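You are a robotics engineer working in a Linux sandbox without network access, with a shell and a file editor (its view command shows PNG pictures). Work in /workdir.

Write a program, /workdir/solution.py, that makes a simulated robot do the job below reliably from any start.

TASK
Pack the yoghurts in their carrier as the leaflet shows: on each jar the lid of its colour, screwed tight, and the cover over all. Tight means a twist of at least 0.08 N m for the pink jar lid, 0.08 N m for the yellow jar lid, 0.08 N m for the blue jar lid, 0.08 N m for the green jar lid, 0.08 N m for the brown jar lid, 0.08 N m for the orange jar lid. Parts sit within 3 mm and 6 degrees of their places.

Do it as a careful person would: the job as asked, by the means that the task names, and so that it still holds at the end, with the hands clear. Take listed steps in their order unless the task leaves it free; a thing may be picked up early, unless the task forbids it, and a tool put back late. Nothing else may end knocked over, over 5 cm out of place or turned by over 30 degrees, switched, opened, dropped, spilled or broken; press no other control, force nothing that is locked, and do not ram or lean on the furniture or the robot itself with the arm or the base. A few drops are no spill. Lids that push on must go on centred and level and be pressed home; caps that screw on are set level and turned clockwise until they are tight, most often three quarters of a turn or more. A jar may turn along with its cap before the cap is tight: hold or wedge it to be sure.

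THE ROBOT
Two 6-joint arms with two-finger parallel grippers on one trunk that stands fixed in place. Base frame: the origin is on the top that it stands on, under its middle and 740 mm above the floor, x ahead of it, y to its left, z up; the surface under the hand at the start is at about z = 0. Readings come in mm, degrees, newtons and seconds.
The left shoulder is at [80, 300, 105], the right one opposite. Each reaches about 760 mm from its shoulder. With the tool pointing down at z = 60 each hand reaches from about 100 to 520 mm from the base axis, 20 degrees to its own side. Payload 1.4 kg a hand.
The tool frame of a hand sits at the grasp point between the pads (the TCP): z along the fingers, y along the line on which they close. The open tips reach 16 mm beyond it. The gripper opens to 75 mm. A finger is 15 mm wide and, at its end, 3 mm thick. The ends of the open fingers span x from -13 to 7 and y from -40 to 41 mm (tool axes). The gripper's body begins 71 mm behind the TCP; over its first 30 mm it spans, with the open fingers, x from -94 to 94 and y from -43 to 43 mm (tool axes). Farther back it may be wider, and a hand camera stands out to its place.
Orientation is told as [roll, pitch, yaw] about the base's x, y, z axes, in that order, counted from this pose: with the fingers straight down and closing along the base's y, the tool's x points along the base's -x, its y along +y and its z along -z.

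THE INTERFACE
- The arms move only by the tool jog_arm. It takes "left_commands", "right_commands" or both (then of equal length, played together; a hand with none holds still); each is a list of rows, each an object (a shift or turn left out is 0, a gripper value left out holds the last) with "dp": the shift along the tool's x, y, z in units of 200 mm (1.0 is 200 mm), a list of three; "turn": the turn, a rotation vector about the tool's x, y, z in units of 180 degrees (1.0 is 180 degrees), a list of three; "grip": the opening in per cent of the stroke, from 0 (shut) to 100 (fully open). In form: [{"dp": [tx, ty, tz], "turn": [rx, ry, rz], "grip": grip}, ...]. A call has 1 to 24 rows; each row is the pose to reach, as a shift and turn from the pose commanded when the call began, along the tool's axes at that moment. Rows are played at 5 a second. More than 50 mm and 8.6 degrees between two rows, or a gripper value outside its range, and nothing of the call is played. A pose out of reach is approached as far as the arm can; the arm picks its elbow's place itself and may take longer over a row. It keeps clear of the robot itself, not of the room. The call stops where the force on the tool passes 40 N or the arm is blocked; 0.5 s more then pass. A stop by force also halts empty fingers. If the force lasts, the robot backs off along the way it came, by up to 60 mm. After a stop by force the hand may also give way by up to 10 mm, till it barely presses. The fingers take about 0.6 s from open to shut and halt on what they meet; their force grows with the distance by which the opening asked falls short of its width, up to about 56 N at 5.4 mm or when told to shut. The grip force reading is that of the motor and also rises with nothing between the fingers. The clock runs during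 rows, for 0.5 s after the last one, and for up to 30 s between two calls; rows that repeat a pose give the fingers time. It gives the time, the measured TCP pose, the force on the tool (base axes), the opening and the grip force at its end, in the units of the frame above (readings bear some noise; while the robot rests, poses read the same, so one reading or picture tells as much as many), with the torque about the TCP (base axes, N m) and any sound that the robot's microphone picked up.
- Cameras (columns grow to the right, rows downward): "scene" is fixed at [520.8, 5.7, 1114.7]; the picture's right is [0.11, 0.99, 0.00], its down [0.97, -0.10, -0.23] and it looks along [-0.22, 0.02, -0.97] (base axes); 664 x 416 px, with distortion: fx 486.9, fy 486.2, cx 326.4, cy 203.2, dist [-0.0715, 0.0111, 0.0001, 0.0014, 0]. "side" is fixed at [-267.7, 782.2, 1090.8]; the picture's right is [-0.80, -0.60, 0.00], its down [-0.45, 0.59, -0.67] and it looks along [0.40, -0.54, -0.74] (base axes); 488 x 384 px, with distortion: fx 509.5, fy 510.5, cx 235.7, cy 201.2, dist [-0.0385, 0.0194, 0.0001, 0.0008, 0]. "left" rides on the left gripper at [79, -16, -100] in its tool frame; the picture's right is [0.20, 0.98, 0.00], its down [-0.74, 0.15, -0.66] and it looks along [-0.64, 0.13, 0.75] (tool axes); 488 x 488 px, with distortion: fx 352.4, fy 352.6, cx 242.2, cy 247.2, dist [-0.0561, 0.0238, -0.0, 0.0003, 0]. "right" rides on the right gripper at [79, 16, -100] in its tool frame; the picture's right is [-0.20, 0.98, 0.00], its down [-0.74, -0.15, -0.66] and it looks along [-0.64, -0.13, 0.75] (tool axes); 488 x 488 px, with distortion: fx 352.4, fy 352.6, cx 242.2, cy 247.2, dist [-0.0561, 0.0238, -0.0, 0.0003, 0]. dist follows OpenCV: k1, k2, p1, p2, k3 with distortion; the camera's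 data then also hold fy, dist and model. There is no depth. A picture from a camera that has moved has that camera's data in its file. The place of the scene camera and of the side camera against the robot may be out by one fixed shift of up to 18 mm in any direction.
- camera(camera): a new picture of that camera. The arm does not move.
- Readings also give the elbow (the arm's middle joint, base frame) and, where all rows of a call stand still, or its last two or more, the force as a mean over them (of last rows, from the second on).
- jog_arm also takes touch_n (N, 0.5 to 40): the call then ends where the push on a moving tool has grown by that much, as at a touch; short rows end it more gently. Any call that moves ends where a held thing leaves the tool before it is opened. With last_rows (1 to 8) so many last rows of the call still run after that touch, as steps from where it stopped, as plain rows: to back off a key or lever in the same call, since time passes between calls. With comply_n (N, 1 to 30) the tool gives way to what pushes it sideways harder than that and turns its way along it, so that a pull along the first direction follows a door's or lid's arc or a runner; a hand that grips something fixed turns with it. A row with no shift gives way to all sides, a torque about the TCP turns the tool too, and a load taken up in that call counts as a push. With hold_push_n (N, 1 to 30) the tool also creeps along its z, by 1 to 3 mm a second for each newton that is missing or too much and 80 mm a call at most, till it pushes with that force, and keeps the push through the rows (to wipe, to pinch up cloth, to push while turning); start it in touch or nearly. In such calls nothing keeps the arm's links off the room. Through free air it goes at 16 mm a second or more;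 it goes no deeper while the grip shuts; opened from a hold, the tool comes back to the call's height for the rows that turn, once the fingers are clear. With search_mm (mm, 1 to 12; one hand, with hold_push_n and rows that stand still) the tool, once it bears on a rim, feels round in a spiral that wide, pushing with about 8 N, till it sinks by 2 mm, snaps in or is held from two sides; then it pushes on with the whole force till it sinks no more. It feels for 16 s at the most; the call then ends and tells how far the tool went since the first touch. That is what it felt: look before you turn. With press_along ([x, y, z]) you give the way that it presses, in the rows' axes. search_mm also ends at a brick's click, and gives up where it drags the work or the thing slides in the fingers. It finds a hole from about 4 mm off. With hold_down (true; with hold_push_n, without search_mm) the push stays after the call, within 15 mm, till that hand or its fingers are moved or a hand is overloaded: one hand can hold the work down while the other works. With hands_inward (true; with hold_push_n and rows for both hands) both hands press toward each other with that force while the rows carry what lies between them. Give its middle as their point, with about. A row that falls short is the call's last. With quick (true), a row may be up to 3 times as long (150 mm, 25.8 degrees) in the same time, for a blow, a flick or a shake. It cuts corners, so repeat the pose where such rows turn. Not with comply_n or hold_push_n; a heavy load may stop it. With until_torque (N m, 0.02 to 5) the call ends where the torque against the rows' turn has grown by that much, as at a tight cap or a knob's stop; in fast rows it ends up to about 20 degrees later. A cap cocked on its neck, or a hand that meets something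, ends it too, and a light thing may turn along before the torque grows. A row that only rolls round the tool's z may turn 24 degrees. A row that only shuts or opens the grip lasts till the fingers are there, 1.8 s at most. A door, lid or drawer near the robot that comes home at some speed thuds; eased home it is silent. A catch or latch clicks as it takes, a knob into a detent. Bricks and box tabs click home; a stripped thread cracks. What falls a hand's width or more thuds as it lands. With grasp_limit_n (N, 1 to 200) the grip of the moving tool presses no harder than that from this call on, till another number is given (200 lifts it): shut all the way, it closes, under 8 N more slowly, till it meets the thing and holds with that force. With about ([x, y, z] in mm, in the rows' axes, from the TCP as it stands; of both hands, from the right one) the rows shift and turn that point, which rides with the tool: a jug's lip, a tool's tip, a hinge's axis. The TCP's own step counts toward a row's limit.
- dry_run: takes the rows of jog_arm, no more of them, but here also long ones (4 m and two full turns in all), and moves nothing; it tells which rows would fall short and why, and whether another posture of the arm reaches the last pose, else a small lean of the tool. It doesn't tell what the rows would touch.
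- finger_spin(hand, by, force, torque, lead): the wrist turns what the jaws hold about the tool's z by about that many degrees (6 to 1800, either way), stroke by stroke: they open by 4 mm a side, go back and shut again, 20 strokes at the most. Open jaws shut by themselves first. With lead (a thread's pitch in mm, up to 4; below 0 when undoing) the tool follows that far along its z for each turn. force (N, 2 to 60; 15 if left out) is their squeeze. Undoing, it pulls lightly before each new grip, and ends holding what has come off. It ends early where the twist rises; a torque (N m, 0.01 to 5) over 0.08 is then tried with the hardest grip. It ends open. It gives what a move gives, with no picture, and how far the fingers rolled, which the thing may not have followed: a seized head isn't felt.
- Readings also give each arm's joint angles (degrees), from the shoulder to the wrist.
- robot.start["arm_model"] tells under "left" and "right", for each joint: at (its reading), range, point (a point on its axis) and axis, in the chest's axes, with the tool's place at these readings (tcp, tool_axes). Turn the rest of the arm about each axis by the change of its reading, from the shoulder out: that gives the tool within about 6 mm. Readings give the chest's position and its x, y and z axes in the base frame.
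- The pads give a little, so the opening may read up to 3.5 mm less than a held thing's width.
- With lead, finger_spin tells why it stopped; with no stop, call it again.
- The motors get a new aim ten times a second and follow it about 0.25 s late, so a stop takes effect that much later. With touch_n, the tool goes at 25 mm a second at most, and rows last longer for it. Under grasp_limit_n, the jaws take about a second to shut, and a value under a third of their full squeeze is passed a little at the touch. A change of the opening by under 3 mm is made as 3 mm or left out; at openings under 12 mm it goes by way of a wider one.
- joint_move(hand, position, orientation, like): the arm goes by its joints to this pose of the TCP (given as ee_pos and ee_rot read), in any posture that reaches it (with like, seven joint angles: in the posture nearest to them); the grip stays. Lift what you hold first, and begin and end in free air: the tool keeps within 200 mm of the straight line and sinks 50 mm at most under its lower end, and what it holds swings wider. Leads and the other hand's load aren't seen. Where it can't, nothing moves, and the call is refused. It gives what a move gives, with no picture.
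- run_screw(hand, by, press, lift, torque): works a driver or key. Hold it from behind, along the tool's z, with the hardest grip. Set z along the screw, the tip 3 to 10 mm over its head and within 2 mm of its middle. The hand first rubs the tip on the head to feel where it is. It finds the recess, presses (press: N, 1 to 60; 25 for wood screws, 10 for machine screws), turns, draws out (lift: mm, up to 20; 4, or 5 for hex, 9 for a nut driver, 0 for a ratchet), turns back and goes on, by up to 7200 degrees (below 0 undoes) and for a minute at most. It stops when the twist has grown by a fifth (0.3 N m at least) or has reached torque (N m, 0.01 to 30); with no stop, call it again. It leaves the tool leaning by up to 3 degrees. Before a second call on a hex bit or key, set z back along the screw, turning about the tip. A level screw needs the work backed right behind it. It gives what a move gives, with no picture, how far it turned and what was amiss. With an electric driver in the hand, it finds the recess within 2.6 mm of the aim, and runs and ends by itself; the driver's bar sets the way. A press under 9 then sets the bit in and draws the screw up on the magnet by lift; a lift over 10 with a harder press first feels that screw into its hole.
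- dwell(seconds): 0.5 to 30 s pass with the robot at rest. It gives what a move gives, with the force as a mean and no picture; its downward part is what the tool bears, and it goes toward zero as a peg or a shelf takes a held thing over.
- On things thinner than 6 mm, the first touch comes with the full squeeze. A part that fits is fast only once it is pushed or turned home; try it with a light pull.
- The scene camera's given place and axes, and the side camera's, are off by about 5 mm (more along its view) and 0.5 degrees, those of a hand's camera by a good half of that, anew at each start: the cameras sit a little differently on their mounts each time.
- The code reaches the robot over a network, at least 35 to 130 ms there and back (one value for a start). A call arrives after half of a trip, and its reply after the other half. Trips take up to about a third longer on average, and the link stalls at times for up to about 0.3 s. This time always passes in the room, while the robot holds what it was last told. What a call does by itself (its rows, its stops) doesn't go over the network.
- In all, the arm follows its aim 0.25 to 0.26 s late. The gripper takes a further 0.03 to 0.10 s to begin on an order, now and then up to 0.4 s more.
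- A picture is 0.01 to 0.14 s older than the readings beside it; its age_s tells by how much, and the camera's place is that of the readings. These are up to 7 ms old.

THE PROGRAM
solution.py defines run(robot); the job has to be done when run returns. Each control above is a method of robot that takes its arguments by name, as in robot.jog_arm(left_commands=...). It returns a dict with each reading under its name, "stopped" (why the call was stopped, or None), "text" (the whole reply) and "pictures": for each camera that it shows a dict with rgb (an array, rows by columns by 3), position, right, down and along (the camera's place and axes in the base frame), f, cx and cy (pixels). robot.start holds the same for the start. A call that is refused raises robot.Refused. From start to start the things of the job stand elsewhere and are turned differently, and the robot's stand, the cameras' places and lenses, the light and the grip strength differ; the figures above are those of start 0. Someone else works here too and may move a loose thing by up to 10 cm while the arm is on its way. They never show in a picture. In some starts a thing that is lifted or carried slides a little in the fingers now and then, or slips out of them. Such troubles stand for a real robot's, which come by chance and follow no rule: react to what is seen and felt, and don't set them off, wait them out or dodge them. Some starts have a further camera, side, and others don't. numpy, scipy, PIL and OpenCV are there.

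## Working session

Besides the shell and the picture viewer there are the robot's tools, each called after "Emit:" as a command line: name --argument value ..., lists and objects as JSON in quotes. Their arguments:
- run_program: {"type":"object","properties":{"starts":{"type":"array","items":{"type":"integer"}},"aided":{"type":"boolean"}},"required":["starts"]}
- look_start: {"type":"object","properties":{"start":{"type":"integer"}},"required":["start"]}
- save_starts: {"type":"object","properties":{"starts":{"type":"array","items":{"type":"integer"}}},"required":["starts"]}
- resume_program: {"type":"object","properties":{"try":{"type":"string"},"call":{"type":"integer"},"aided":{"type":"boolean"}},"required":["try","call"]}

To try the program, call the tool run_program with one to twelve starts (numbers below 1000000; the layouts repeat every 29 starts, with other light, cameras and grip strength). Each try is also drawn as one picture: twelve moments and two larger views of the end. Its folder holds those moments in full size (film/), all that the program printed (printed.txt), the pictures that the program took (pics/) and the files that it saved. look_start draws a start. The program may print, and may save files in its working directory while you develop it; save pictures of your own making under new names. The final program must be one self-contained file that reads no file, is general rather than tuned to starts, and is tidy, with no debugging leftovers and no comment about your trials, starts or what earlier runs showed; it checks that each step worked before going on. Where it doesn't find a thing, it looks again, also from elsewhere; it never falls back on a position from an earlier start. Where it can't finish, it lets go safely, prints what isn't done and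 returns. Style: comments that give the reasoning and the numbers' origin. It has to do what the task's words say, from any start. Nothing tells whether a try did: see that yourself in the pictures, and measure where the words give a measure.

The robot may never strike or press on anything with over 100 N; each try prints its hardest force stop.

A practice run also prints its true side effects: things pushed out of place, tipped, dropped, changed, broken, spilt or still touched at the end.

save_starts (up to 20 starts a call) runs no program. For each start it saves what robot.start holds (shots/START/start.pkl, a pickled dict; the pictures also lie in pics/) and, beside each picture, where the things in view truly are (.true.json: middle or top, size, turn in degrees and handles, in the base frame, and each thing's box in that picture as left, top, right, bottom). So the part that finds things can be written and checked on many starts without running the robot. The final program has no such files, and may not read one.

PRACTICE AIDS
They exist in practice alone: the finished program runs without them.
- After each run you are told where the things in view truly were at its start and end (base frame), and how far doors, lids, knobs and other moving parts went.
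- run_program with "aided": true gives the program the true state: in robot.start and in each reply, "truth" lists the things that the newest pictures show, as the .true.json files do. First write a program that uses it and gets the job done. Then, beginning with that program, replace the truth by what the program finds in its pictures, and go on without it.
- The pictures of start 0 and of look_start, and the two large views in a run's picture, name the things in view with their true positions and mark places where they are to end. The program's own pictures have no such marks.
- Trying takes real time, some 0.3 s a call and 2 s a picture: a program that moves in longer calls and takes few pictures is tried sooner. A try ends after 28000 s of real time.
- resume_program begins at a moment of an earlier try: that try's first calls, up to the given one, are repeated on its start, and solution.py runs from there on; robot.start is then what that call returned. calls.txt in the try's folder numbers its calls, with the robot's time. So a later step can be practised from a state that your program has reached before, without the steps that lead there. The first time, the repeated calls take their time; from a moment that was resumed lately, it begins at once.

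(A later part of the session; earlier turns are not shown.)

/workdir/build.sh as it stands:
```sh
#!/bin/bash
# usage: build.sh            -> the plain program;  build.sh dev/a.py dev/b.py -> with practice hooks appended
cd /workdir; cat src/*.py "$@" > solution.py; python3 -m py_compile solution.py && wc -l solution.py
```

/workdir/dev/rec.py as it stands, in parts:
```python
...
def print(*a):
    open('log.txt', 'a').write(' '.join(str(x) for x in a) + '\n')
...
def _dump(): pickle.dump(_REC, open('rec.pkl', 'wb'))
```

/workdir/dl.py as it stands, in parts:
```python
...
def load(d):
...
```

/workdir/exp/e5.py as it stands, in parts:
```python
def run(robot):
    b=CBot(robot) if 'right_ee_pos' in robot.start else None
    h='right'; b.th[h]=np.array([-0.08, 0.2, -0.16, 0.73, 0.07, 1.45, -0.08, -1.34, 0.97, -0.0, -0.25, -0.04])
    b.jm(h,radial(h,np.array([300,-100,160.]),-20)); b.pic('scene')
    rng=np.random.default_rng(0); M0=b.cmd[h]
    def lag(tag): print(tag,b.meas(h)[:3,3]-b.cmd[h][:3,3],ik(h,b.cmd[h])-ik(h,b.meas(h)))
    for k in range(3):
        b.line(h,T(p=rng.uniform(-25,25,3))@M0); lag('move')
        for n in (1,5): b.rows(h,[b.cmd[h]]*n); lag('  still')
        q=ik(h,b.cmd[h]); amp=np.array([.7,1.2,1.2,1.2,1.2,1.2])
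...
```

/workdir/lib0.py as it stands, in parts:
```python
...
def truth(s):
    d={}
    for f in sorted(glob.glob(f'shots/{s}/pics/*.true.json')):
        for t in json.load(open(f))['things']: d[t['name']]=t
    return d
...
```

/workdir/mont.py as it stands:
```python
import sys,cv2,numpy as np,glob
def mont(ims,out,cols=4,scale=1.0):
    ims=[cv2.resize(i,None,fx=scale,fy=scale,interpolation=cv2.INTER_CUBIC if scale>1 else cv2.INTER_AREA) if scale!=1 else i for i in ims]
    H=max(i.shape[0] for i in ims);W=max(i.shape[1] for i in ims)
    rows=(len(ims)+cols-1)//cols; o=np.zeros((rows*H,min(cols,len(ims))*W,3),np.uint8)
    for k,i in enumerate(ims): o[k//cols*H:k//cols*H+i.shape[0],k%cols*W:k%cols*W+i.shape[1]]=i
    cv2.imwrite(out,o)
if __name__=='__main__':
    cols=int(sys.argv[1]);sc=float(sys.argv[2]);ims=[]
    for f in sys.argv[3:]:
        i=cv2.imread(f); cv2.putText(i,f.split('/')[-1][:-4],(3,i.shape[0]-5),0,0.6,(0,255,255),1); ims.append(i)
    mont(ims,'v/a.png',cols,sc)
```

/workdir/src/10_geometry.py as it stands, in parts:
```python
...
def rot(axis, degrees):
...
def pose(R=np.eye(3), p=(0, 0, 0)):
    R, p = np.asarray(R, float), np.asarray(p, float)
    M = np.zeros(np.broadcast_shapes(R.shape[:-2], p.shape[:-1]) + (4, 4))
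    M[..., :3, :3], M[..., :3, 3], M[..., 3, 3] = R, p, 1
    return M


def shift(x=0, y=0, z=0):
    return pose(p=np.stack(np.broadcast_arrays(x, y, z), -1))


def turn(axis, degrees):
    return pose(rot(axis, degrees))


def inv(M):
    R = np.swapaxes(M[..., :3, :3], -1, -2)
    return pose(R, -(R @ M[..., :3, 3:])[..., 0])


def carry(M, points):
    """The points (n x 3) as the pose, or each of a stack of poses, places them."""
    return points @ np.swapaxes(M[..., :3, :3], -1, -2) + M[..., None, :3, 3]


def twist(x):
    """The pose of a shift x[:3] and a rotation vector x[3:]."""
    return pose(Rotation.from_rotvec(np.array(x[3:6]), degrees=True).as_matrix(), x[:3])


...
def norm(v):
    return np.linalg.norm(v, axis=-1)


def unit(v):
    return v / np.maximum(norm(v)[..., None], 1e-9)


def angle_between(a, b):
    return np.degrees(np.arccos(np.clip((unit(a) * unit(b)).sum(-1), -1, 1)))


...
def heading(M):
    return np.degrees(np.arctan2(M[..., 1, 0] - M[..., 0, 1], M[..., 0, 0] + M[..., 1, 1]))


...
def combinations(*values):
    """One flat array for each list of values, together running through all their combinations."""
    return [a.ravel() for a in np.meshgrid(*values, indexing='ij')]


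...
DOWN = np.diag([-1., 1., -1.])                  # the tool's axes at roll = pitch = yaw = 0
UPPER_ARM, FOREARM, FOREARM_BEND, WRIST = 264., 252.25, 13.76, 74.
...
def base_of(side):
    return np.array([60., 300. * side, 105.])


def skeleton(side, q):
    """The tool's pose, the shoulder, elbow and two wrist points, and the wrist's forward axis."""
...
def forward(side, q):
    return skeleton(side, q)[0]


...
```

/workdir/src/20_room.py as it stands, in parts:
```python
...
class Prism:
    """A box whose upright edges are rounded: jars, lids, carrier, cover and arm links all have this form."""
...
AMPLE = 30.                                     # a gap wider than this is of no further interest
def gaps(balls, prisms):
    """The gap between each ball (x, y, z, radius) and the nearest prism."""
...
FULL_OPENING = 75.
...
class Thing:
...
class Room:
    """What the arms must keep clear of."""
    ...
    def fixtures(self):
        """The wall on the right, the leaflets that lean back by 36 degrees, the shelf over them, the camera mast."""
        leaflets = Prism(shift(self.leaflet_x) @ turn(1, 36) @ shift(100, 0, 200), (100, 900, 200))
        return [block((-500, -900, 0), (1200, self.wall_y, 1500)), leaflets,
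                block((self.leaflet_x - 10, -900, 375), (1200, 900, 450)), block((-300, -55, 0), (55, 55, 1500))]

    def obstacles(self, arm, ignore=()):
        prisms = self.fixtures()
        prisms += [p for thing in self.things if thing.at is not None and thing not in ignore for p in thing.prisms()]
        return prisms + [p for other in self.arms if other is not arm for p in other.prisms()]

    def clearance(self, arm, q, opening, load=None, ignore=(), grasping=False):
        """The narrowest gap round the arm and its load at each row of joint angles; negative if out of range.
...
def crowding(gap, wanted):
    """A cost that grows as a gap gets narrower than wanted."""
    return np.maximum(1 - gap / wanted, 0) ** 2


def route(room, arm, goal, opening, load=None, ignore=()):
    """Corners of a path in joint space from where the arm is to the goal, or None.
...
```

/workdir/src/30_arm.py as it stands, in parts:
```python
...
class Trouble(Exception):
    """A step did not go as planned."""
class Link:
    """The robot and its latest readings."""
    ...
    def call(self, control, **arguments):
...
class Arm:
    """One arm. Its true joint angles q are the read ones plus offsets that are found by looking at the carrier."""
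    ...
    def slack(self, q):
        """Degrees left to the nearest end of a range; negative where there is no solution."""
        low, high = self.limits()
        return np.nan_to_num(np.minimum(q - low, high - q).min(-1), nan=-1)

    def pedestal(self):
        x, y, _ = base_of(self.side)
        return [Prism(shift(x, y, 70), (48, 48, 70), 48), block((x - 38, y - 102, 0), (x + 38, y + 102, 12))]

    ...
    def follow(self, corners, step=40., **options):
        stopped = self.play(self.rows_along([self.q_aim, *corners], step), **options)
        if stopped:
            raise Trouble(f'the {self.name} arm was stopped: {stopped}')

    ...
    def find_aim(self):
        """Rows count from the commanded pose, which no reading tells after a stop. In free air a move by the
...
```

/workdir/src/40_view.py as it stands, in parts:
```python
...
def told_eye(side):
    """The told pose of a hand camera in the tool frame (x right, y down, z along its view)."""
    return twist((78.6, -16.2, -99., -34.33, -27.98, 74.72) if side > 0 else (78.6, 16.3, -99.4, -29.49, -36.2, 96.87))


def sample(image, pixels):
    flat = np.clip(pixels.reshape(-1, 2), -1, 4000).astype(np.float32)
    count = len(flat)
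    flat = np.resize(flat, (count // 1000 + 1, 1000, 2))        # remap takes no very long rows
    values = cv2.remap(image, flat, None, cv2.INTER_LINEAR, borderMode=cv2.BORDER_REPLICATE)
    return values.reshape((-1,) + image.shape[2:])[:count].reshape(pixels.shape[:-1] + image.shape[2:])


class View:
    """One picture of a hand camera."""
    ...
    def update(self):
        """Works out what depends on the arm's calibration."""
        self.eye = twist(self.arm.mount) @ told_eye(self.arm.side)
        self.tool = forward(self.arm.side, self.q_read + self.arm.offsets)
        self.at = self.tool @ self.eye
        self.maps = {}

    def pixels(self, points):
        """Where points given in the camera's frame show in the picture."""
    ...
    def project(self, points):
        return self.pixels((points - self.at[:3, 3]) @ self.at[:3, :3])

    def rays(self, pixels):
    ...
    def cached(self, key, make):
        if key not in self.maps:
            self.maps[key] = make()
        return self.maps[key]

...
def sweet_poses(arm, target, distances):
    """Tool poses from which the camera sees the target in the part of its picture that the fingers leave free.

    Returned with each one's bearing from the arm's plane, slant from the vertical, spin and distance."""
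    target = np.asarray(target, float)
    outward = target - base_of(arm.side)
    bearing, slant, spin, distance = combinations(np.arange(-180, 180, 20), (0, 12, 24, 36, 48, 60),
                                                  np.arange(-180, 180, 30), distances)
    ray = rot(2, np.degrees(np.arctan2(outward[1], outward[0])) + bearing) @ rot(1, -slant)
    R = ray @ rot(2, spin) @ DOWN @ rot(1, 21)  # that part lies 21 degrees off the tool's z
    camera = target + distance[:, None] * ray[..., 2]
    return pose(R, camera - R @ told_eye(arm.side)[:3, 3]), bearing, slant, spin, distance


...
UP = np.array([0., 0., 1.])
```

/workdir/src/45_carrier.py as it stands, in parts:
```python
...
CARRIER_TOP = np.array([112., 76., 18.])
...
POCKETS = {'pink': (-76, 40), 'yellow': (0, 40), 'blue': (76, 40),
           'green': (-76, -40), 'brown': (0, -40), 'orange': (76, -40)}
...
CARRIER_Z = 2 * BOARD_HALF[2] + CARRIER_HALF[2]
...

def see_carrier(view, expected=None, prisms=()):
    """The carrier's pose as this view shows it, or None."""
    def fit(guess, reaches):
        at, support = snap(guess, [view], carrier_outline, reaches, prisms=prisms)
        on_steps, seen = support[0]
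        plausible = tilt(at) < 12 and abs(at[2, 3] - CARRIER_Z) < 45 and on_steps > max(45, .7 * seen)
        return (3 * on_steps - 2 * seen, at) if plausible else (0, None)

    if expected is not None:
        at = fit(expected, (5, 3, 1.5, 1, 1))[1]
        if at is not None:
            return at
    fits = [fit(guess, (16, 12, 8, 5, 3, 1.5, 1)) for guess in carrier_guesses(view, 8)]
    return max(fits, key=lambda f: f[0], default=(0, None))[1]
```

```bash
cd /workdir && cat >> src/45_carrier.py <<'E'


def calibrate(arms, sightings):
    """Finds each arm's joint offsets and camera mount from views of the carrier, and gives the carrier's last pose.

    A sighting is a view with the carrier's pose in its camera's frame. All must put the carrier at one place, or at
    two if it was moved in between. The spreads are those that the robot's description gives."""
    spread = np.r_[[2.] * 6, [3.] * 3, [.3] * 3]
    noise = np.array([.5, .5, .5, .15, .15, .15])
    seen = np.array([at for _, at in sightings])
    rough = np.array([view.at for view, _ in sightings]) @ seen
    halves = np.round((heading(rough) - heading(rough[-1])) / 180)      # the carrier looks the same both ways round
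    seen, rough = seen @ turn(2, 180 * halves), rough @ turn(2, 180 * halves)
    q_read = np.array([view.q_read for view, _ in sightings])
    owner = np.array([arms.index(view.arm) for view, _ in sightings])

    def solve(first_after):
        def places(z):
            return np.array([shift(*rough[k, :2, 3], CARRIER_Z) @ turn(2, heading(rough[k])) @
                             twist(part * [30, 30, .6, .4, .4, 5]) for k, part in ((0, z[24:30]), (-1, z[30:]))])

        def residuals(z):
            miss = inv(places(z))[(np.arange(len(seen)) >= first_after).astype(int)]
            for k, arm in enumerate(arms):
                x, own = z[12 * k:12 * k + 12] * spread, owner == k
                miss[own] = (miss[own] @ forward(arm.side, q_read[own] + x[:6]) @ twist(x[6:]) @
                             told_eye(arm.side) @ seen[own])
            turns = Rotation.from_matrix(miss[:, :3, :3]).as_rotvec(degrees=True)
            return np.r_[(np.c_[miss[:, :3, 3], turns] / noise).ravel(), z]

        rough_fit = least_squares(residuals, np.zeros(36), loss='soft_l1', f_scale=3, max_nfev=15)
        fit = least_squares(residuals, rough_fit.x, loss='cauchy', f_scale=3, max_nfev=15)
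        return fit.cost + (15 if first_after else 0), fit.x, places(fit.x)[1]

    best = solve(0)
    if best[0] > 12 + 5 * len(seen):            # noise alone costs about 3 a view
        best = min([best] + [solve(k) for k in range(1, len(seen))], key=lambda fit: fit[0])
    for k, arm in enumerate(arms):
        arm.offsets, arm.mount = np.split(best[1][12 * k:12 * k + 12] * spread, 2)
    return best[2]
E
cat > src/70_look.py <<'E'


# ---------------------------------------------------------------- moving about and looking

PARKED = np.array([0., -55., 118., 75., 0., 0.])                # folded back over the arm's own base


class Observer:
    """Moves the arms through free air and keeps the room up to date with what their cameras see."""

    def __init__(self, robot):
        self.link, self.room = Link(robot), Room()
        self.arms = self.room.arms = [Arm(self.link, 'left'), Arm(self.link, 'right')]
        self.carrier, self.cover = Thing('carrier'), Thing('cover')
        self.jars = {colour: Thing('jar', colour) for colour in POCKETS}
        self.lids = {colour: Thing('lid', colour) for colour in POCKETS}
        self.room.things = [self.carrier, self.cover, *self.jars.values(), *self.lids.values()]
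        self.lens = {}                          # for each arm a view that stands for any taken with open fingers
        self.sightings = []

    def shoot(self, arm):
        return View(arm, self.link.call('camera', camera=arm.name)['pictures'][arm.name])

    def travel(self, arm, q, opening=None, load=None, ignore=()):
        """Takes an arm to these joint angles, after the other one has made way."""
        for other in self.arms:
            if other is not arm:
                self.park(other)
        self.move(arm, q, opening, load, ignore)

    def move(self, arm, q, opening=None, load=None, ignore=()):
        widest = arm.width if opening is None else max(arm.width, opening)
        path = route(self.room, arm, q, widest, load, ignore)
        if path is None:
            raise Trouble(f'the {arm.name} arm has no free way')
        arm.follow(path[1:], 40. if load is None else 30., opening=opening)
        arm.find_aim()

    def park(self, arm):
        if abs(arm.q - PARKED).max() > 6:
            self.move(arm, PARKED)

    def viewpoints(self, arm, targets, distances):
        """Joint angles from which the arm can safely look at one of the targets, with a cost for each."""
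        q = arm.solve(np.concatenate([sweet_poses(arm, target, distances) for target in targets]))
        q = q[arm.slack(q) > 1]
        gap = self.room.clearance(arm, q, FULL_OPENING)
        return q[gap > 14], (crowding(gap, AMPLE) + .3 * crowding(arm.slack(q), 8))[gap > 14]

    def in_sight(self, arm, q, points, ignore=()):
        """For each row of joint angles and each point: whether it would show, and the way from it to the camera."""
        lens = self.lens[arm]
        tool, shoulder, elbow = skeleton(arm.side, q)[:3]
        camera = tool @ lens.eye
        roomy = lens.cached('roomy', lambda: cv2.erode(lens.free, np.ones((21, 21))))
        shows = sample(roomy, lens.pixels(carry(inv(camera), points))) > .5
        way = camera[:, None, :3, 3] - points
        row, point = np.nonzero(shows)
        steps = np.minimum([20, 40, 65, 95, 130, 170, 220, 280], norm(way[row, point])[:, None])
        probes = points[point, None] + unit(way[row, point])[:, None] * steps[..., None]
        offset, upper = probes - shoulder[row, None], unit(elbow - shoulder)[row, None]
        along = np.clip((offset * upper).sum(-1, keepdims=True), 0, UPPER_ARM)
        balls = np.concatenate([probes, np.zeros(probes.shape[:-1] + (1,))], -1)
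        clear = gaps(balls, self.room.obstacles(arm, ignore)[len(self.room.fixtures()) - 1:] + arm.pedestal()) > 6
        shows[row, point] = (clear & (norm(offset - along * upper) > 55)).all(1)
        return shows, way

    def look_from(self, arm, q, cost):
        """A view from the cheapest of these joint angles that the arm can get to."""
        for k in np.argsort(cost)[:4]:
            try:
                self.travel(arm, q[k], FULL_OPENING)
            except Trouble as trouble:
                print(trouble)
                continue
            return self.shoot(arm)
        return None

    def wake(self):
        """The hands start just over the things, so they first rise."""
        for arm in self.arms:
            self.lens[arm] = self.shoot(arm)
            arm.follow([arm.q + [0, -14, 0, 0, 0, 0]], opening=FULL_OPENING)
            arm.find_aim()

    def note_carrier(self, view, search=True):
        at = see_carrier(view, self.carrier.at, search=search) if view else None
        if at is not None:
            self.sightings.append((view, inv(view.at) @ at))
            self.carrier.at = at
        return at is not None

    def recalibrate(self, views=()):
        self.carrier.at = calibrate(self.arms, self.sightings)
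        for view in (*self.lens.values(), *views):
            view.update()

    def find_carrier(self, arm):
        for x, y in (360, 30), (470, 60), (340, -130), (340, 190), (240, 20), (480, -150), (480, 220):
            q, cost = self.viewpoints(arm, [(x, y, 48)], (320, 380))
            slant = angle_between(forward(arm.side, q)[:, :3, 3] - (x, y, 48), UP)
            if self.note_carrier(self.look_from(arm, q, cost + (slant / 25) ** 2 + (norm(q - arm.q) / 150) ** 2)):
                return True
        return False

    def calibrate_on_carrier(self):
        """Views of the carrier with the wrist turned every way tell the joints' offsets from the camera's."""
        views = []
        for arm in self.arms:
            if self.carrier.at is None and not self.find_carrier(arm):
                continue
            for lean, roll, distance, slant in ((0, 0, 300, 36), (0, 85, 230, 24), (35, 30, 220, 45),
                                                (0, 0, 220, 60), (-35, -30, 220, 45), (0, -85, 230, 24)):
                top = carry(self.carrier.at, CARRIER_TOP * UP[None])
                q, cost = self.viewpoints(arm, top, (200, 230, 260, 300, 360))
                way = (forward(arm.side, q) @ told_eye(arm.side))[:, :3, 3] - top
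                cost += (((q[:, 4] - lean) / 14) ** 2 + ((q[:, 5] - roll) / 30) ** 2 +
                         ((norm(way) - distance) / 60) ** 2 + ((angle_between(way, UP) - slant) / 20) ** 2)
                views.append(self.look_from(arm, q, cost))
                if not self.note_carrier(views[-1]):
                    self.find_carrier(arm)
        if len(self.sightings) < 4:
            raise Trouble('the carrier was not found')
        views = [view for view in views if view]
        self.recalibrate(views)
        return views

    def sweep(self, cells, looks=1.6, earlier=()):
        """Takes a few views in which each of the cells shows about so many times, and yields them one by one."""
        def worth(arm, q):
            shows, way = self.in_sight(arm, q, cells)
            return shows * np.minimum(1, 340 / norm(way)) ** 2 * np.clip((68 - angle_between(way, UP)) / 20, 0, 1)

        need = np.full(len(cells), looks)
        for view in earlier:
            need -= .5 * worth(view.arm, (view.q_read + view.arm.offsets)[None])[0]
        random, pool = np.random.default_rng(len(self.sightings) + int(self.link.readings['time'])), []
        for arm in self.arms:
            own = cells[norm((cells - base_of(arm.side))[:, :2]) < 620]
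            if len(own):
                targets = own[random.permutation(len(own))[:40]]
                q, cost = self.viewpoints(arm, targets, (220, 290, 350, 410))
                picked = random.permutation(len(q))[:900]
                pool += zip([arm] * len(picked), q[picked], 1 / (1 + .3 * cost[picked]), worth(arm, q[picked]))
        chosen = []
        while pool and len(chosen) < 20:
            need = np.maximum(need, 0)
            gains = [share * (np.minimum(seen, need) * need).sum() for _, _, share, seen in pool]
            if max(gains) < min(2.5, .1 * len(cells)):
                break
            chosen.append(pool.pop(int(np.argmax(gains))))
            need -= chosen[-1][3]
        for arm in sorted(self.arms, key=lambda a: -abs(a.q - PARKED).max()):
            todo = [q for owner, q, _, _ in chosen if owner is arm]
            while todo:
                q = todo.pop(int(np.argmin([norm(q - arm.q) for q in todo])))
                view = self.look_from(arm, q[None], [0])
                if view:
                    yield view

    def table_cells(self):
        x, y = combinations(np.arange(90, 601, 42.5), np.arange(-460, 461, 40))
        return np.c_[x, y, np.full(len(x), 25.)]
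E
python3 - <<'E'
import re
p='/workdir/src/40_view.py'; s=open(p).read()
s=s.replace('''free.

    Returned with each one's bearing from the arm's plane, slant from the vertical, spin and distance."""''','free."""').replace("[:3, 3]), bearing, slant, spin, distance\n","[:3, 3])\n")
open(p,'w').write(s)
p='/workdir/src/45_carrier.py'; s=open(p).read()
s=s.replace("def see_carrier(view, expected=None, prisms=()):","def see_carrier(view, expected=None, prisms=(), search=True):").replace("""        if at is not None:
            return at
    fits""","""        if at is not None or not search:
            return at
    fits""")
open(p,'w').write(s)
E
cat > dev/collect.py <<'E'


def run(robot):
    try: collect(robot)
    except Exception: print(traceback.format_exc())
    _dump()
def collect(robot):
    t0 = time.time()
    o = Observer(robot); link, room = o.link, o.room
    o.wake(); link.tag = 'carrier'
    views = o.calibrate_on_carrier(); link.tag = 'survey'
    print('cal', [np.r_[a.offsets, a.mount] for a in o.arms], o.carrier.at[:3, 3], time.process_time())
    for v in o.sweep(o.table_cells(), earlier=views):
        o.note_carrier(v, False); print(v.arm.name, v.q_read, time.process_time())
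    o.recalibrate(); print('cal', [np.r_[a.offsets, a.mount] for a in o.arms], o.carrier.at[:3, 3], len(o.sightings))
    room.board = shift(372, 26, 6)
    rng = np.random.default_rng(int(abs(link.readings['left_ee_pos'][2] * 10)))
    room.things = []
    for name, t in link.truth.items():
        if 'board' in name or 'leaflet' in name: continue
        th = Thing('cover' if 'cover' in name else 'carrier' if 'carrier' in name else 'lid' if 'lid' in name else 'jar'); th.at = pose(rot(2, t['yaw']), t['centre']); th.t = t
        room.things.append(th)
        if t['tilt'] > 5 and th.kind == 'jar': th.prisms = lambda t=t: [Prism(shift(*t['centre']), (45, 45, 48), 45)]
    room.leaflet_x = 575
    for a in sorted(o.arms, key=lambda a: -abs(a.q - PARKED).max()):
        for th in room.things:
            p = th.at[:3, 3]
            if (p[1] > 0) != (a.side > 0) or th.kind == 'carrier': continue
            if th.kind == 'lid' and rng.random() < (.4 if th.t['tilt'] > 5 else .8): continue
            for k in range(2 if th.t['tilt'] > 30 and th.kind == 'jar' else 1):
                q, cost = o.viewpoints(a, [p], (230, 280) if th.kind == 'cover' else (170, 200, 240))
                shows, way = o.in_sight(a, q, p[None], ignore=[th]); link.tag = th.t['name']
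                wish = rot(2, rng.uniform(-180, 180)) @ rot(1, 35) @ UP
                o.look_from(a, q, cost + 10 * ~shows[:, 0] + (angle_between(way[:, 0], wish) / 30) ** 2 + (norm(way[:, 0]) / 150) ** 2 + (norm(q - a.q) / 150) ** 2)
    print('real', time.time() - t0, 'cpu', time.process_time())
E
./build.sh dev/rec.py dev/collect.py
cat > t1.py <<'E'
from dl import *
r=load('runs/011_start19')
class Rb: start=r.rec[0]['reply']
o=Observer(Rb()); 
for a in o.arms:
    o.lens[a]=[v for v in r.views if v.arm.name==a.name][0]
    o.link.readings[a.name+'_ee_pos']=forward(a.side,PARKED)[:3,3]; o.link.readings[a.name+'_ee_rot']=Rotation.from_matrix(forward(a.side,PARKED)[:3,:3]@DOWN).as_euler('xyz',degrees=True)
S=[]
o.look_from=lambda arm,q,c:(S.append((arm,q[0])),print(arm.name,q[0]))[1]
t0=time.time(); cells=o.table_cells(); list(o.sweep(cells)); print(time.time()-t0)
n=sum(o.in_sight(a,q[None],cells)[0][0].astype(int) for a,q in S); print(n.reshape(13,-1))
t0=time.time()
for v in r.views:
    if v.tag=='carrier':
        at=see_carrier(v); o.sightings.append((v,inv(v.at)@at))
t0=time.time(); print(calibrate(list(r.arms.values()),o.sightings)[:3,3],[np.r_[a.offsets,a.mount] for a in r.arms.values()],time.time()-t0)
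for k in range(8,12): o.sightings[k]=(o.sightings[k][0],o.sightings[k][1]@shift(20,10)@turn(2,3))
t0=time.time(); print(calibrate(list(r.arms.values()),o.sightings)[:3,3],[np.r_[a.offsets,a.mount] for a in r.arms.values()],time.time()-t0)
E
python3 t1.py
```

```text
1013 solution.py
left [   5.04  -11.25  102.98   75.1    12.55 -101.75]
left [ 21.32 -27.51 115.6   84.68 -19.77 110.58]
left [ 47.93   2.48 102.3   79.76 -56.88  84.59]
left [ 78.35 -46.97 130.82  78.59 -27.11 113.44]
left [ 45.57  10.19  94.07  62.67 -56.01 105.64]
left [-54.36  17.38  58.16  77.54 -16.97  98.93]
left [-49.23   5.35 111.8   28.78 -46.25 112.1 ]
left [-125.24  -46.18  130.06   71.71   51.01  -99.27]
right [ -8.05 -20.8  119.71  78.15  -0.62 -11.94]
right [-16.76 -40.04 126.77  67.28 -17.91 -78.08]
right [ 14.92   8.8   77.73  81.22 -29.22  62.8 ]
right [  8.95  -3.81  93.52  80.74 -31.74 107.73]
right [ 31.81  26.79  81.27  75.72  54.96 -64.36]
right [ 34.3   -2.96  92.74  80.25 -31.62 108.52]
right [ 71.38   4.21  97.37  67.06 -43.84 106.18]
right [ 47.42  46.45  49.5   76.05  54.66 -78.77]
right [ 70.06  24.86  75.29  61.16 -54.9  112.46]
1.7010464668273926
[[1 0 0 0 0 2 2 2 3 3 2 1 2 2 2 3 3 2 1 0 2 2 2 1]
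 [1 2 2 2 2 2 2 3 2 2 2 3 2 2 2 3 3 2 2 1 2 3 3 2]
 [2 3 4 3 3 2 3 3 3 3 3 3 3 3 2 2 4 2 2 3 2 3 3 3]
 [4 4 4 5 3 4 4 3 4 3 3 2 2 3 3 4 4 4 4 3 4 4 3 3]
 [4 3 5 4 4 3 4 4 4 4 3 2 3 3 4 4 4 3 4 3 3 5 3 3]
 [3 4 4 5 3 3 5 4 3 4 5 3 4 4 5 5 4 4 4 4 3 4 5 4]
 [3 5 6 6 4 5 5 4 2 2 3 5 6 4 3 5 3 4 3 5 5 6 6 3]
 [3 6 5 5 4 4 3 4 3 2 3 3 5 4 4 5 4 5 4 5 3 4 3 2]
 [4 4 5 4 3 2 2 2 4 4 3 3 4 5 6 5 4 5 2 2 5 3 2 2]
 [4 4 5 3 3 3 3 2 3 4 3 3 4 5 4 4 3 2 3 3 3 2 2 2]
 [3 4 4 3 3 3 2 3 3 4 5 5 6 5 4 4 3 3 3 3 4 2 2 2]
 [2 3 4 3 4 3 2 3 3 3 2 5 5 4 4 4 4 3 3 3 4 3 2 2]
 [2 2 2 3 3 4 4 3 3 3 3 2 3 2 4 4 4 3 3 4 3 3 2 1]]
[345.7   17.53  29.71] [array([-0.62,  0.43, -0.2 , -0.17, -2.25, -3.65, -3.5 , -1.21,  1.95, -0.32, -0.1 ,  0.07]), array([-1.37,  1.18, -0.82,  4.22, -0.3 ,  0.02, -3.05, -1.86,  1.96, -0.13,  0.04,  0.01])] 0.3051772117614746
[355.4   -2.64  30.  ] [array([-0.54,  0.36, -0.19, -0.23, -2.24, -3.63, -3.46, -1.24,  2.36, -0.32, -0.1 ,  0.07]), array([-1.42,  0.96, -0.66,  4.03, -0.3 ,  0.17, -3.03, -1.98,  2.61, -0.25,  0.09,  0.01])] 4.390434503555298
```

Emit:
run_program --starts '[13,17,9,25,27,22,11,14]' --aided true

```text
start 13: the program ran to its end; ended at 161 s after 99 calls; force stops 0; side effects: none; picture: runs/012_start13/film.png
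truly, at the start (base frame, mm): yoghurt carrier middle [362.0, 26.0, 30.0], turned -90.0 degrees; pink yoghurt jar middle [136.0, 51.0, 25.0], turned -2.0 degrees; yellow yoghurt jar middle [525.0, -228.0, 50.0], turned -80.0 degrees; blue yoghurt jar middle [238.0, 423.0, 50.0], turned 47.0 degrees; green yoghurt jar middle [484.0, -357.0, 50.0], turned 20.0 degrees; brown yoghurt jar middle [135.0, 165.0, 25.0], turned 72.0 degrees; orange yoghurt jar middle [446.0, -233.0, 50.0], turned 158.0 degrees; carrier cover middle [454.0, 352.0, 56.0], turned -19.0 degrees; pink jar lid middle [516.0, -68.0, 20.0], turned 102.0 degrees; yellow jar lid middle [209.0, -383.0, 15.0], turned 171.0 degrees; blue jar lid middle [247.0, -183.0, 20.0], turned 89.0 degrees; green jar lid middle [399.0, -323.0, 20.0], turned 82.0 degrees; brown jar lid middle [387.0, -157.0, 20.0], turned -101.0 degrees; orange jar lid middle [164.0, -156.0, 8.0], turned -83.0 degrees; jar board middle [372.0, 26.0, 6.0], turned -90.0 degrees; yoghurt leaflet middle [709.0, 245.0, 133.0], turned -90.0 degrees
truly, at the end (base frame, mm): yoghurt carrier middle [362.0, 26.0, 30.0], turned -90.0 degrees; pink yoghurt jar middle [136.0, 51.0, 25.0], turned -2.0 degrees; yellow yoghurt jar middle [525.0, -228.0, 50.0], turned -80.0 degrees; blue yoghurt jar middle [238.0, 423.0, 50.0], turned 47.0 degrees; green yoghurt jar middle [484.0, -357.0, 50.0], turned 20.0 degrees; brown yoghurt jar middle [88.0, 133.0, 25.0], turned 74.0 degrees; orange yoghurt jar middle [446.0, -233.0, 50.0], turned 158.0 degrees; carrier cover middle [454.0, 352.0, 56.0], turned -19.0 degrees; pink jar lid middle [516.0, -68.0, 20.0], turned 102.0 degrees; yellow jar lid middle [209.0, -383.0, 15.0], turned 171.0 degrees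; blue jar lid middle [247.0, -183.0, 20.0], turned 89.0 degrees; green jar lid middle [399.0, -323.0, 20.0], turned 82.0 degrees; brown jar lid middle [387.0, -157.0, 20.0], turned -101.0 degrees; orange jar lid middle [164.0, -156.0, 8.0], turned -83.0 degrees; jar board middle [372.0, 26.0, 6.0], turned -90.0 degrees; packing board middle [362.0, 26.0, -279.0], turned -90.0 degrees

start 17: the program ran to its end; ended at 149 s after 86 calls; force stops 0; side effects: none; picture: runs/012_start17/film.png
truly, at the start (base frame, mm): yoghurt carrier middle [468.0, 102.0, 29.0], turned -1.0 degrees; pink yoghurt jar middle [169.0, 190.0, 43.0], turned 29.0 degrees; yellow yoghurt jar middle [502.0, -68.0, 50.0], turned -164.0 degrees; blue yoghurt jar middle [204.0, 411.0, 50.0], turned -76.0 degrees; green yoghurt jar middle [359.0, -261.0, 50.0], turned -102.0 degrees; brown yoghurt jar middle [272.0, 193.0, 50.0], turned -161.0 degrees; orange yoghurt jar middle [481.0, -404.0, 43.0], turned 16.0 degrees; carrier cover middle [437.0, 345.0, 56.0], turned -176.0 degrees; pink jar lid middle [350.0, -64.0, 20.0], turned 132.0 degrees; yellow jar lid middle [192.0, -156.0, 17.0], turned -166.0 degrees; blue jar lid middle [268.0, -20.0, 20.0], turned 85.0 degrees; green jar lid middle [404.0, -333.0, 20.0], turned 96.0 degrees; brown jar lid middle [510.0, -244.0, 20.0], turned -121.0 degrees; orange jar lid middle [192.0, -11.0, 16.0], turned -16.0 degrees; jar board middle [372.0, 26.0, 6.0], turned -90.0 degrees; yoghurt leaflet middle [701.0, 244.0, 133.0], turned -90.0 degrees
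truly, at the end (base frame, mm): yoghurt carrier middle [468.0, 102.0, 29.0], turned -1.0 degrees; pink yoghurt jar middle [169.0, 190.0, 43.0], turned 29.0 degrees; yellow yoghurt jar middle [502.0, -68.0, 50.0], turned -164.0 degrees; blue yoghurt jar middle [204.0, 411.0, 50.0], turned -76.0 degrees; green yoghurt jar middle [359.0, -261.0, 50.0], turned -102.0 degrees; brown yoghurt jar middle [272.0, 193.0, 50.0], turned -161.0 degrees; orange yoghurt jar middle [481.0, -404.0, 43.0], turned 16.0 degrees; carrier cover middle [437.0, 345.0, 56.0], turned -176.0 degrees; pink jar lid middle [350.0, -64.0, 20.0], turned 132.0 degrees; yellow jar lid middle [192.0, -156.0, 17.0], turned -166.0 degrees; blue jar lid middle [268.0, -20.0, 20.0], turned 85.0 degrees; green jar lid middle [404.0, -333.0, 20.0], turned 96.0 degrees; brown jar lid middle [510.0, -244.0, 20.0], turned -121.0 degrees; orange jar lid middle [192.0, -11.0, 16.0], turned -16.0 degrees; jar board middle [372.0, 26.0, 6.0], turned -90.0 degrees

start 9: the program ran to its end; ended at 180 s after 103 calls; force stops 0; side effects: fruit bowl plum9 was pushed out of place; picture: runs/012_start9/film.png
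truly, at the start (base frame, mm): yoghurt carrier middle [488.0, 96.0, 30.0], turned -95.0 degrees; pink yoghurt jar middle [172.0, 403.0, 25.0], turned -76.0 degrees; yellow yoghurt jar middle [520.0, -73.0, 50.0], turned 52.0 degrees; blue yoghurt jar middle [261.0, 162.0, 50.0], turned -70.0 degrees; green yoghurt jar middle [438.0, -62.0, 50.0], turned 169.0 degrees; brown yoghurt jar middle [307.0, 430.0, 50.0], turned -127.0 degrees; orange yoghurt jar middle [535.0, -163.0, 50.0], turned 47.0 degrees; carrier cover middle [446.0, 365.0, 56.0], turned 94.0 degrees; pink jar lid middle [448.0, -227.0, 20.0], turned 138.0 degrees; yellow jar lid middle [203.0, -171.0, 17.0], turned -6.0 degrees; blue jar lid middle [259.0, 28.0, 20.0], turned -56.0 degrees; green jar lid middle [553.0, -248.0, 18.0], turned 112.0 degrees; brown jar lid middle [328.0, -368.0, 15.0], turned -134.0 degrees; orange jar lid middle [313.0, -286.0, 20.0], turned -9.0 degrees; jar board middle [392.0, 45.0, 6.0], turned -93.0 degrees; yoghurt leaflet middle [701.0, 244.0, 133.0], turned -90.0 degrees
truly, at the end (base frame, mm): yoghurt carrier middle [488.0, 96.0, 30.0], turned -95.0 degrees; pink yoghurt jar middle [172.0, 403.0, 25.0], turned -76.0 degrees; yellow yoghurt jar middle [520.0, -73.0, 50.0], turned 52.0 degrees; blue yoghurt jar middle [261.0, 162.0, 50.0], turned -70.0 degrees; green yoghurt jar middle [438.0, -62.0, 50.0], turned 169.0 degrees; brown yoghurt jar middle [307.0, 430.0, 50.0], turned -127.0 degrees; orange yoghurt jar middle [535.0, -163.0, 50.0], turned 47.0 degrees; carrier cover middle [446.0, 365.0, 56.0], turned 94.0 degrees; pink jar lid middle [448.0, -227.0, 20.0], turned 138.0 degrees; yellow jar lid middle [203.0, -171.0, 17.0], turned -6.0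 degrees; blue jar lid middle [259.0, 28.0, 20.0], turned -56.0 degrees; green jar lid middle [553.0, -248.0, 18.0], turned 112.0 degrees; brown jar lid middle [328.0, -368.0, 15.0], turned -134.0 degrees; orange jar lid middle [313.0, -286.0, 20.0], turned -9.0 degrees; jar board middle [392.0, 45.0, 6.0], turned -93.0 degrees; carton leaflet middle [701.0, -192.0, 133.0], turned -90.0 degrees

start 25: the program ran to its end; ended at 161 s after 99 calls; force stops 0; side effects: none; picture: runs/012_start25/film.png
truly, at the start (base frame, mm): yoghurt carrier middle [411.0, 42.0, 30.0], turned 86.0 degrees; pink yoghurt jar middle [143.0, 396.0, 30.0], turned 96.0 degrees; yellow yoghurt jar middle [470.0, -236.0, 50.0], turned -91.0 degrees; blue yoghurt jar middle [145.0, 76.0, 25.0], turned 106.0 degrees; green yoghurt jar middle [472.0, -391.0, 44.0], turned 123.0 degrees; brown yoghurt jar middle [299.0, 291.0, 50.0], turned -63.0 degrees; orange yoghurt jar middle [426.0, -142.0, 50.0], turned 98.0 degrees; carrier cover middle [448.0, 306.0, 56.0], turned -91.0 degrees; pink jar lid middle [546.0, -283.0, 18.0], turned -64.0 degrees; yellow jar lid middle [170.0, -124.0, 8.0], turned -77.0 degrees; blue jar lid middle [182.0, -231.0, 15.0], turned -76.0 degrees; green jar lid middle [511.0, -163.0, 20.0], turned 124.0 degrees; brown jar lid middle [361.0, -357.0, 20.0], turned -80.0 degrees; orange jar lid middle [245.0, -154.0, 20.0], turned 54.0 degrees; jar board middle [374.0, 35.0, 6.0], turned -91.0 degrees; yoghurt leaflet middle [701.0, 244.0, 133.0], turned -90.0 degrees
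truly, at the end (base frame, mm): yoghurt carrier middle [411.0, 42.0, 30.0], turned 86.0 degrees; pink yoghurt jar middle [143.0, 396.0, 30.0], turned 96.0 degrees; yellow yoghurt jar middle [470.0, -236.0, 50.0], turned -91.0 degrees; blue yoghurt jar middle [145.0, 76.0, 25.0], turned 106.0 degrees; green yoghurt jar middle [472.0, -391.0, 44.0], turned 123.0 degrees; brown yoghurt jar middle [299.0, 291.0, 50.0], turned -63.0 degrees; orange yoghurt jar middle [426.0, -142.0, 50.0], turned 98.0 degrees; carrier cover middle [448.0, 306.0, 56.0], turned -91.0 degrees; pink jar lid middle [546.0, -283.0, 18.0], turned -64.0 degrees; yellow jar lid middle [170.0, -124.0, 8.0], turned -77.0 degrees; blue jar lid middle [182.0, -231.0, 15.0], turned -76.0 degrees; green jar lid middle [511.0, -163.0, 20.0], turned 124.0 degrees; brown jar lid middle [361.0, -357.0, 20.0], turned -80.0 degrees; orange jar lid middle [245.0, -154.0, 20.0], turned 54.0 degrees; jar board middle [374.0, 35.0, 6.0], turned -91.0 degrees; packing board middle [362.0, 26.0, -279.0], turned -90.0 degrees

start 27: the program ran to its end; ended at 183 s after 102 calls; force stops 0; side effects: none; picture: runs/012_start27/film.png
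truly, at the start (base frame, mm): yoghurt carrier middle [389.0, 69.0, 30.0], turned 11.0 degrees; pink yoghurt jar middle [233.0, 275.0, 50.0], turned 158.0 degrees; yellow yoghurt jar middle [546.0, -166.0, 50.0], turned -79.0 degrees; blue yoghurt jar middle [174.0, 387.0, 41.0], turned 162.0 degrees; green yoghurt jar middle [460.0, -298.0, 50.0], turned -63.0 degrees; brown yoghurt jar middle [144.0, 130.0, 30.0], turned 90.0 degrees; orange yoghurt jar middle [490.0, -80.0, 50.0], turned -49.0 degrees; carrier cover middle [477.0, 338.0, 56.0], turned 107.0 degrees; pink jar lid middle [558.0, -246.0, 18.0], turned 41.0 degrees; yellow jar lid middle [203.0, 18.0, 17.0], turned 159.0 degrees; blue jar lid middle [203.0, -220.0, 17.0], turned -133.0 degrees; green jar lid middle [563.0, -327.0, 16.0], turned -95.0 degrees; brown jar lid middle [386.0, -204.0, 20.0], turned -155.0 degrees; orange jar lid middle [288.0, -165.0, 20.0], turned 68.0 degrees; jar board middle [381.0, 48.0, 6.0], turned -90.0 degrees; yoghurt leaflet middle [701.0, 244.0, 133.0], turned -90.0 degrees
truly, at the end (base frame, mm): yoghurt carrier middle [389.0, 69.0, 30.0], turned 11.0 degrees; pink yoghurt jar middle [233.0, 275.0, 50.0], turned 158.0 degrees; yellow yoghurt jar middle [546.0, -166.0, 50.0], turned -79.0 degrees; blue yoghurt jar middle [174.0, 387.0, 41.0], turned 162.0 degrees; green yoghurt jar middle [460.0, -298.0, 50.0], turned -63.0 degrees; brown yoghurt jar middle [144.0, 130.0, 30.0], turned 90.0 degrees; orange yoghurt jar middle [490.0, -80.0, 50.0], turned -49.0 degrees; carrier cover middle [423.0, 299.0, 56.0], turned 106.0 degrees; pink jar lid middle [558.0, -246.0, 18.0], turned 41.0 degrees; yellow jar lid middle [203.0, 18.0, 17.0], turned 159.0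 degrees; blue jar lid middle [203.0, -220.0, 17.0], turned -133.0 degrees; green jar lid middle [563.0, -327.0, 16.0], turned -95.0 degrees; brown jar lid middle [386.0, -204.0, 20.0], turned -155.0 degrees; orange jar lid middle [288.0, -165.0, 20.0], turned 68.0 degrees; carton leaflet middle [701.0, -192.0, 133.0], turned -90.0 degrees; jar board middle [381.0, 48.0, 6.0], turned -90.0 degrees

start 22: the program ran to its end; ended at 190 s after 115 calls; force stops 0; side effects: none; picture: runs/012_start22/film.png
truly, at the start (base frame, mm): yoghurt carrier middle [362.0, -24.0, 30.0], turned -90.0 degrees; pink yoghurt jar middle [179.0, 328.0, 44.0], turned 49.0 degrees; yellow yoghurt jar middle [499.0, -257.0, 50.0], turned 43.0 degrees; blue yoghurt jar middle [157.0, 175.0, 38.0], turned 129.0 degrees; green yoghurt jar middle [445.0, -408.0, 50.0], turned -2.0 degrees; brown yoghurt jar middle [283.0, 316.0, 50.0], turned -89.0 degrees; orange yoghurt jar middle [582.0, -66.0, 32.0], turned 140.0 degrees; carrier cover middle [450.0, 350.0, 54.0], turned -178.0 degrees; pink jar lid middle [559.0, -335.0, 15.0], turned 1.0 degrees; yellow jar lid middle [270.0, -436.0, 16.0], turned -1.0 degrees; blue jar lid middle [192.0, -318.0, 16.0], turned 71.0 degrees; green jar lid middle [401.0, -231.0, 20.0], turned 75.0 degrees; brown jar lid middle [355.0, -430.0, 18.0], turned -81.0 degrees; orange jar lid middle [219.0, 35.0, 20.0], turned 63.0 degrees; jar board middle [372.0, -24.0, 6.0], turned -90.0 degrees; carton leaflet middle [703.0, -243.0, 133.0], turned -90.0 degrees
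truly, at the end (base frame, mm): yoghurt carrier middle [362.0, -24.0, 30.0], turned -90.0 degrees; pink yoghurt jar middle [179.0, 328.0, 44.0], turned 49.0 degrees; yellow yoghurt jar middle [499.0, -257.0, 50.0], turned 43.0 degrees; blue yoghurt jar middle [157.0, 175.0, 38.0], turned 129.0 degrees; green yoghurt jar middle [445.0, -408.0, 50.0], turned -2.0 degrees; brown yoghurt jar middle [283.0, 316.0, 50.0], turned -89.0 degrees; orange yoghurt jar middle [582.0, -66.0, 32.0], turned 140.0 degrees; carrier cover middle [450.0, 350.0, 54.0], turned -178.0 degrees; pink jar lid middle [559.0, -335.0, 15.0], turned 1.0 degrees; yellow jar lid middle [270.0, -436.0, 16.0], turned -1.0 degrees; blue jar lid middle [192.0, -318.0, 16.0], turned 71.0 degrees; green jar lid middle [401.0, -231.0, 20.0], turned 75.0 degrees; brown jar lid middle [355.0, -430.0, 18.0], turned -81.0 degrees; orange jar lid middle [219.0, 35.0, 20.0], turned 63.0 degrees; jar board middle [372.0, -24.0, 6.0], turned -90.0 degrees; carton leaflet middle [703.0, -243.0, 133.0], turned -90.0 degrees

start 11: the program ran to its end; ended at 174 s after 99 calls; force stops 0; side effects: none; picture: runs/012_start11/film.png
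truly, at the start (base frame, mm): yoghurt carrier middle [362.0, 26.0, 30.0], turned -90.0 degrees; pink yoghurt jar middle [160.0, 118.0, 38.0], turned 178.0 degrees; yellow yoghurt jar middle [451.0, -141.0, 50.0], turned 65.0 degrees; blue yoghurt jar middle [247.0, 236.0, 50.0], turned -22.0 degrees; green yoghurt jar middle [484.0, -411.0, 41.0], turned -63.0 degrees; brown yoghurt jar middle [144.0, 421.0, 25.0], turned -8.0 degrees; orange yoghurt jar middle [372.0, -264.0, 50.0], turned 60.0 degrees; carrier cover middle [447.0, 269.0, 56.0], turned 10.0 degrees; pink jar lid middle [554.0, -21.0, 16.0], turned -8.0 degrees; yellow jar lid middle [157.0, -81.0, 8.0], turned 20.0 degrees; blue jar lid middle [292.0, -145.0, 20.0], turned 23.0 degrees; green jar lid middle [380.0, -372.0, 20.0], turned -13.0 degrees; brown jar lid middle [550.0, -133.0, 17.0], turned 172.0 degrees; orange jar lid middle [221.0, 42.0, 20.0], turned 128.0 degrees; jar board middle [372.0, 26.0, 6.0], turned -90.0 degrees; yoghurt leaflet middle [701.0, 244.0, 133.0], turned -90.0 degrees
truly, at the end (base frame, mm): yoghurt carrier middle [362.0, 26.0, 30.0], turned -90.0 degrees; pink yoghurt jar middle [89.0, 50.0, 38.0], turned 174.0 degrees; yellow yoghurt jar middle [451.0, -141.0, 50.0], turned 65.0 degrees; blue yoghurt jar middle [247.0, 236.0, 50.0], turned -22.0 degrees; green yoghurt jar middle [484.0, -411.0, 41.0], turned -63.0 degrees; brown yoghurt jar middle [144.0, 421.0, 25.0], turned -8.0 degrees; orange yoghurt jar middle [372.0, -264.0, 50.0], turned 60.0 degrees; carrier cover middle [447.0, 269.0, 56.0], turned 10.0 degrees; pink jar lid middle [554.0, -21.0, 16.0], turned -8.0 degrees; yellow jar lid middle [157.0, -81.0, 8.0], turned 20.0 degrees;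 blue jar lid middle [292.0, -145.0, 20.0], turned 23.0 degrees; green jar lid middle [380.0, -372.0, 20.0], turned -13.0 degrees; brown jar lid middle [550.0, -133.0, 17.0], turned 172.0 degrees; orange jar lid middle [221.0, 42.0, 20.0], turned 128.0 degrees; carton leaflet middle [701.0, -192.0, 133.0], turned -90.0 degrees; jar board middle [372.0, 26.0, 6.0], turned -90.0 degrees

start 14: the program ran to its end; ended at 143 s after 87 calls; force stops 0; side effects: none; picture: runs/012_start14/film.png
truly, at the start (base frame, mm): yoghurt carrier middle [367.0, 50.0, 30.0], turned -91.0 degrees; pink yoghurt jar middle [219.0, 398.0, 50.0], turned -42.0 degrees; yellow yoghurt jar middle [545.0, 57.0, 50.0], turned -62.0 degrees; blue yoghurt jar middle [178.0, 109.0, 38.0], turned 11.0 degrees; green yoghurt jar middle [495.0, -405.0, 25.0], turned 154.0 degrees; brown yoghurt jar middle [242.0, 215.0, 50.0], turned -69.0 degrees; orange yoghurt jar middle [528.0, -100.0, 50.0], turned 78.0 degrees; carrier cover middle [422.0, 396.0, 56.0], turned 11.0 degrees; pink jar lid middle [361.0, -332.0, 20.0], turned 103.0 degrees; yellow jar lid middle [265.0, -217.0, 20.0], turned -177.0 degrees; blue jar lid middle [210.0, -26.0, 20.0], turned 39.0 degrees; green jar lid middle [440.0, -295.0, 20.0], turned -68.0 degrees; brown jar lid middle [528.0, -252.0, 20.0], turned 97.0 degrees; orange jar lid middle [171.0, -135.0, 8.0], turned -71.0 degrees; jar board middle [377.0, 50.0, 6.0], turned -91.0 degrees; yoghurt leaflet middle [701.0, 244.0, 133.0], turned -90.0 degrees
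truly, at the end (base frame, mm): yoghurt carrier middle [367.0, 50.0, 30.0], turned -91.0 degrees; pink yoghurt jar middle [260.0, 389.0, 50.0], turned -55.0 degrees; yellow yoghurt jar middle [545.0, 57.0, 50.0], turned -62.0 degrees; blue yoghurt jar middle [178.0, 109.0, 38.0], turned 11.0 degrees; green yoghurt jar middle [495.0, -405.0, 25.0], turned 154.0 degrees; brown yoghurt jar middle [242.0, 215.0, 50.0], turned -69.0 degrees; orange yoghurt jar middle [528.0, -100.0, 50.0], turned 78.0 degrees; carrier cover middle [422.0, 396.0, 56.0], turned 11.0 degrees; pink jar lid middle [361.0, -332.0, 20.0], turned 103.0 degrees; yellow jar lid middle [265.0, -217.0, 20.0], turned -177.0 degrees; blue jar lid middle [210.0, -26.0, 20.0], turned 39.0 degrees; green jar lid middle [440.0, -295.0, 20.0], turned -68.0 degrees; brown jar lid middle [528.0, -252.0, 20.0], turned 97.0 degrees; orange jar lid middle [171.0, -135.0, 8.0], turned -71.0 degrees; carton leaflet middle [701.0, -192.0, 133.0], turned -90.0 degrees; jar board middle [377.0, 50.0, 6.0], turned -91.0 degrees
```

```bash
cd /workdir; grep -hE "real|Trace|Error|arm|Trouble" runs/012_*/log.txt | cut -c1-200
```

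```text
real 248.0400493144989 cpu 24.410561102
real 258.10523319244385 cpu 14.593364215
real 236.26303887367249 cpu 14.204550382
real 206.99906945228577 cpu 15.980163932
real 291.6538157463074 cpu 23.593046182
real 255.9003984928131 cpu 13.616132466
real 257.99187994003296 cpu 26.135272181
real 242.50767159461975 cpu 9.512701796
```

```bash
cd /workdir; cat > t1.py <<'E'
from dl import *
for s,name in (13,'brown yoghurt jar'),(27,'carrier cover'),(11,'pink yoghurt jar'),(14,'pink yoghurt jar'),(9,None):
    r=load(f'runs/012_start{s}'); last=None; ymax=-1e9
    for k,e in enumerate(r.rec):
        if 'reply' not in e: continue
        R=e['reply']; r.link.readings.update(R)
        for t in R.get('truth') or []:
            if t['name']==name and t['centre']!=last and (last is None or norm(np.subtract(t['centre'],last))>3):
                print(s,k,e['control'],'t',r.link.readings['time'],t['centre'],'hands',r.link.readings['left_ee_pos'],r.link.readings['right_ee_pos'],'prev',prev if last else ''); last=t['centre']
            if t['name']==name: prev=(k,r.link.readings['time'],r.link.readings['left_ee_pos'])
        sk=skeleton(1,r.arms['left'].q); m=max([sk[0][:3,3],*sk[1:5]],key=lambda p:p[1])
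        if m[1]>ymax: ymax=m[1];best=m
    print(s,'furthest left',best)
E
python3 t1.py; ls runs/012_start9/film; cat runs/012_start9/printed.txt
```

```text
13 0 start t 0.0 [135.0, 165.0, 25.0] hands [398.5, 296.7, 110.3] [399.3, -296.4, 122.9] prev 
13 81 jog_arm t 133.2 [115.0, 151.0, 25.0] hands [199.8, 196.2, 88.8] [194.7, -301.6, 222.1] prev (80, 129.4, [228.8, 358.1, 131.0])
13 82 camera t 133.2 [96.0, 139.0, 25.0] hands [199.8, 196.2, 88.8] [194.7, -301.6, 222.1] prev (81, 133.2, [199.8, 196.2, 88.8])
13 83 jog_arm t 138.3 [88.0, 133.0, 25.0] hands [136.5, 132.8, 117.8] [194.7, -301.6, 222.0] prev (82, 133.2, [199.8, 196.2, 88.8])
13 furthest left [ 35.   555.44 203.16]
27 0 start t 0.0 [477.0, 338.0, 56.0] hands [396.8, 296.8, 110.4] [397.7, -296.7, 122.6] prev 
27 65 jog_arm t 109.3 [423.0, 299.0, 56.0] hands [217.6, 414.6, 132.5] [198.0, -298.7, 224.9] prev (64, 106.1, [525.5, 124.8, 175.4])
27 furthest left [-93.1 726.3 178.1]
11 0 start t 0.0 [160.0, 118.0, 38.0] hands [397.4, 296.7, 116.9] [398.3, -296.7, 121.9] prev 
11 71 jog_arm t 127.8 [110.0, 70.0, 38.0] hands [151.9, 117.5, 131.0] [191.8, -303.9, 223.0] prev (70, 118.3, [362.0, 407.5, 229.1])
11 72 camera t 127.8 [101.0, 62.0, 38.0] hands [151.9, 117.5, 131.0] [191.8, -303.9, 223.0] prev (71, 127.8, [151.9, 117.5, 131.0])
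11 73 jog_arm t 129.5 [89.0, 50.0, 38.0] hands [213.5, 234.1, 137.0] [191.8, -304.0, 223.0] prev (72, 127.8, [151.9, 117.5, 131.0])
11 furthest left [-122.1  730.5  220.2]
14 0 start t 0.0 [219.0, 398.0, 50.0] hands [398.3, 296.4, 115.6] [399.3, -296.6, 121.8] prev 
14 58 jog_arm t 96.8 [260.0, 389.0, 50.0] hands [246.0, 384.8, 199.3] [193.1, -300.9, 224.8] prev (57, 94.1, [122.4, 424.1, 134.6])
14 furthest left [291.7  538.18 338.41]
9 furthest left [-185.4  740.1  181.4]
00_0s.png
01_17s.png
02_33s.png
03_55s.png
04_66s.png
05_81s.png
06_94s.png
07_107s.png
08_125s.png
09_152s.png
10_170s.png
11_180s.png
```

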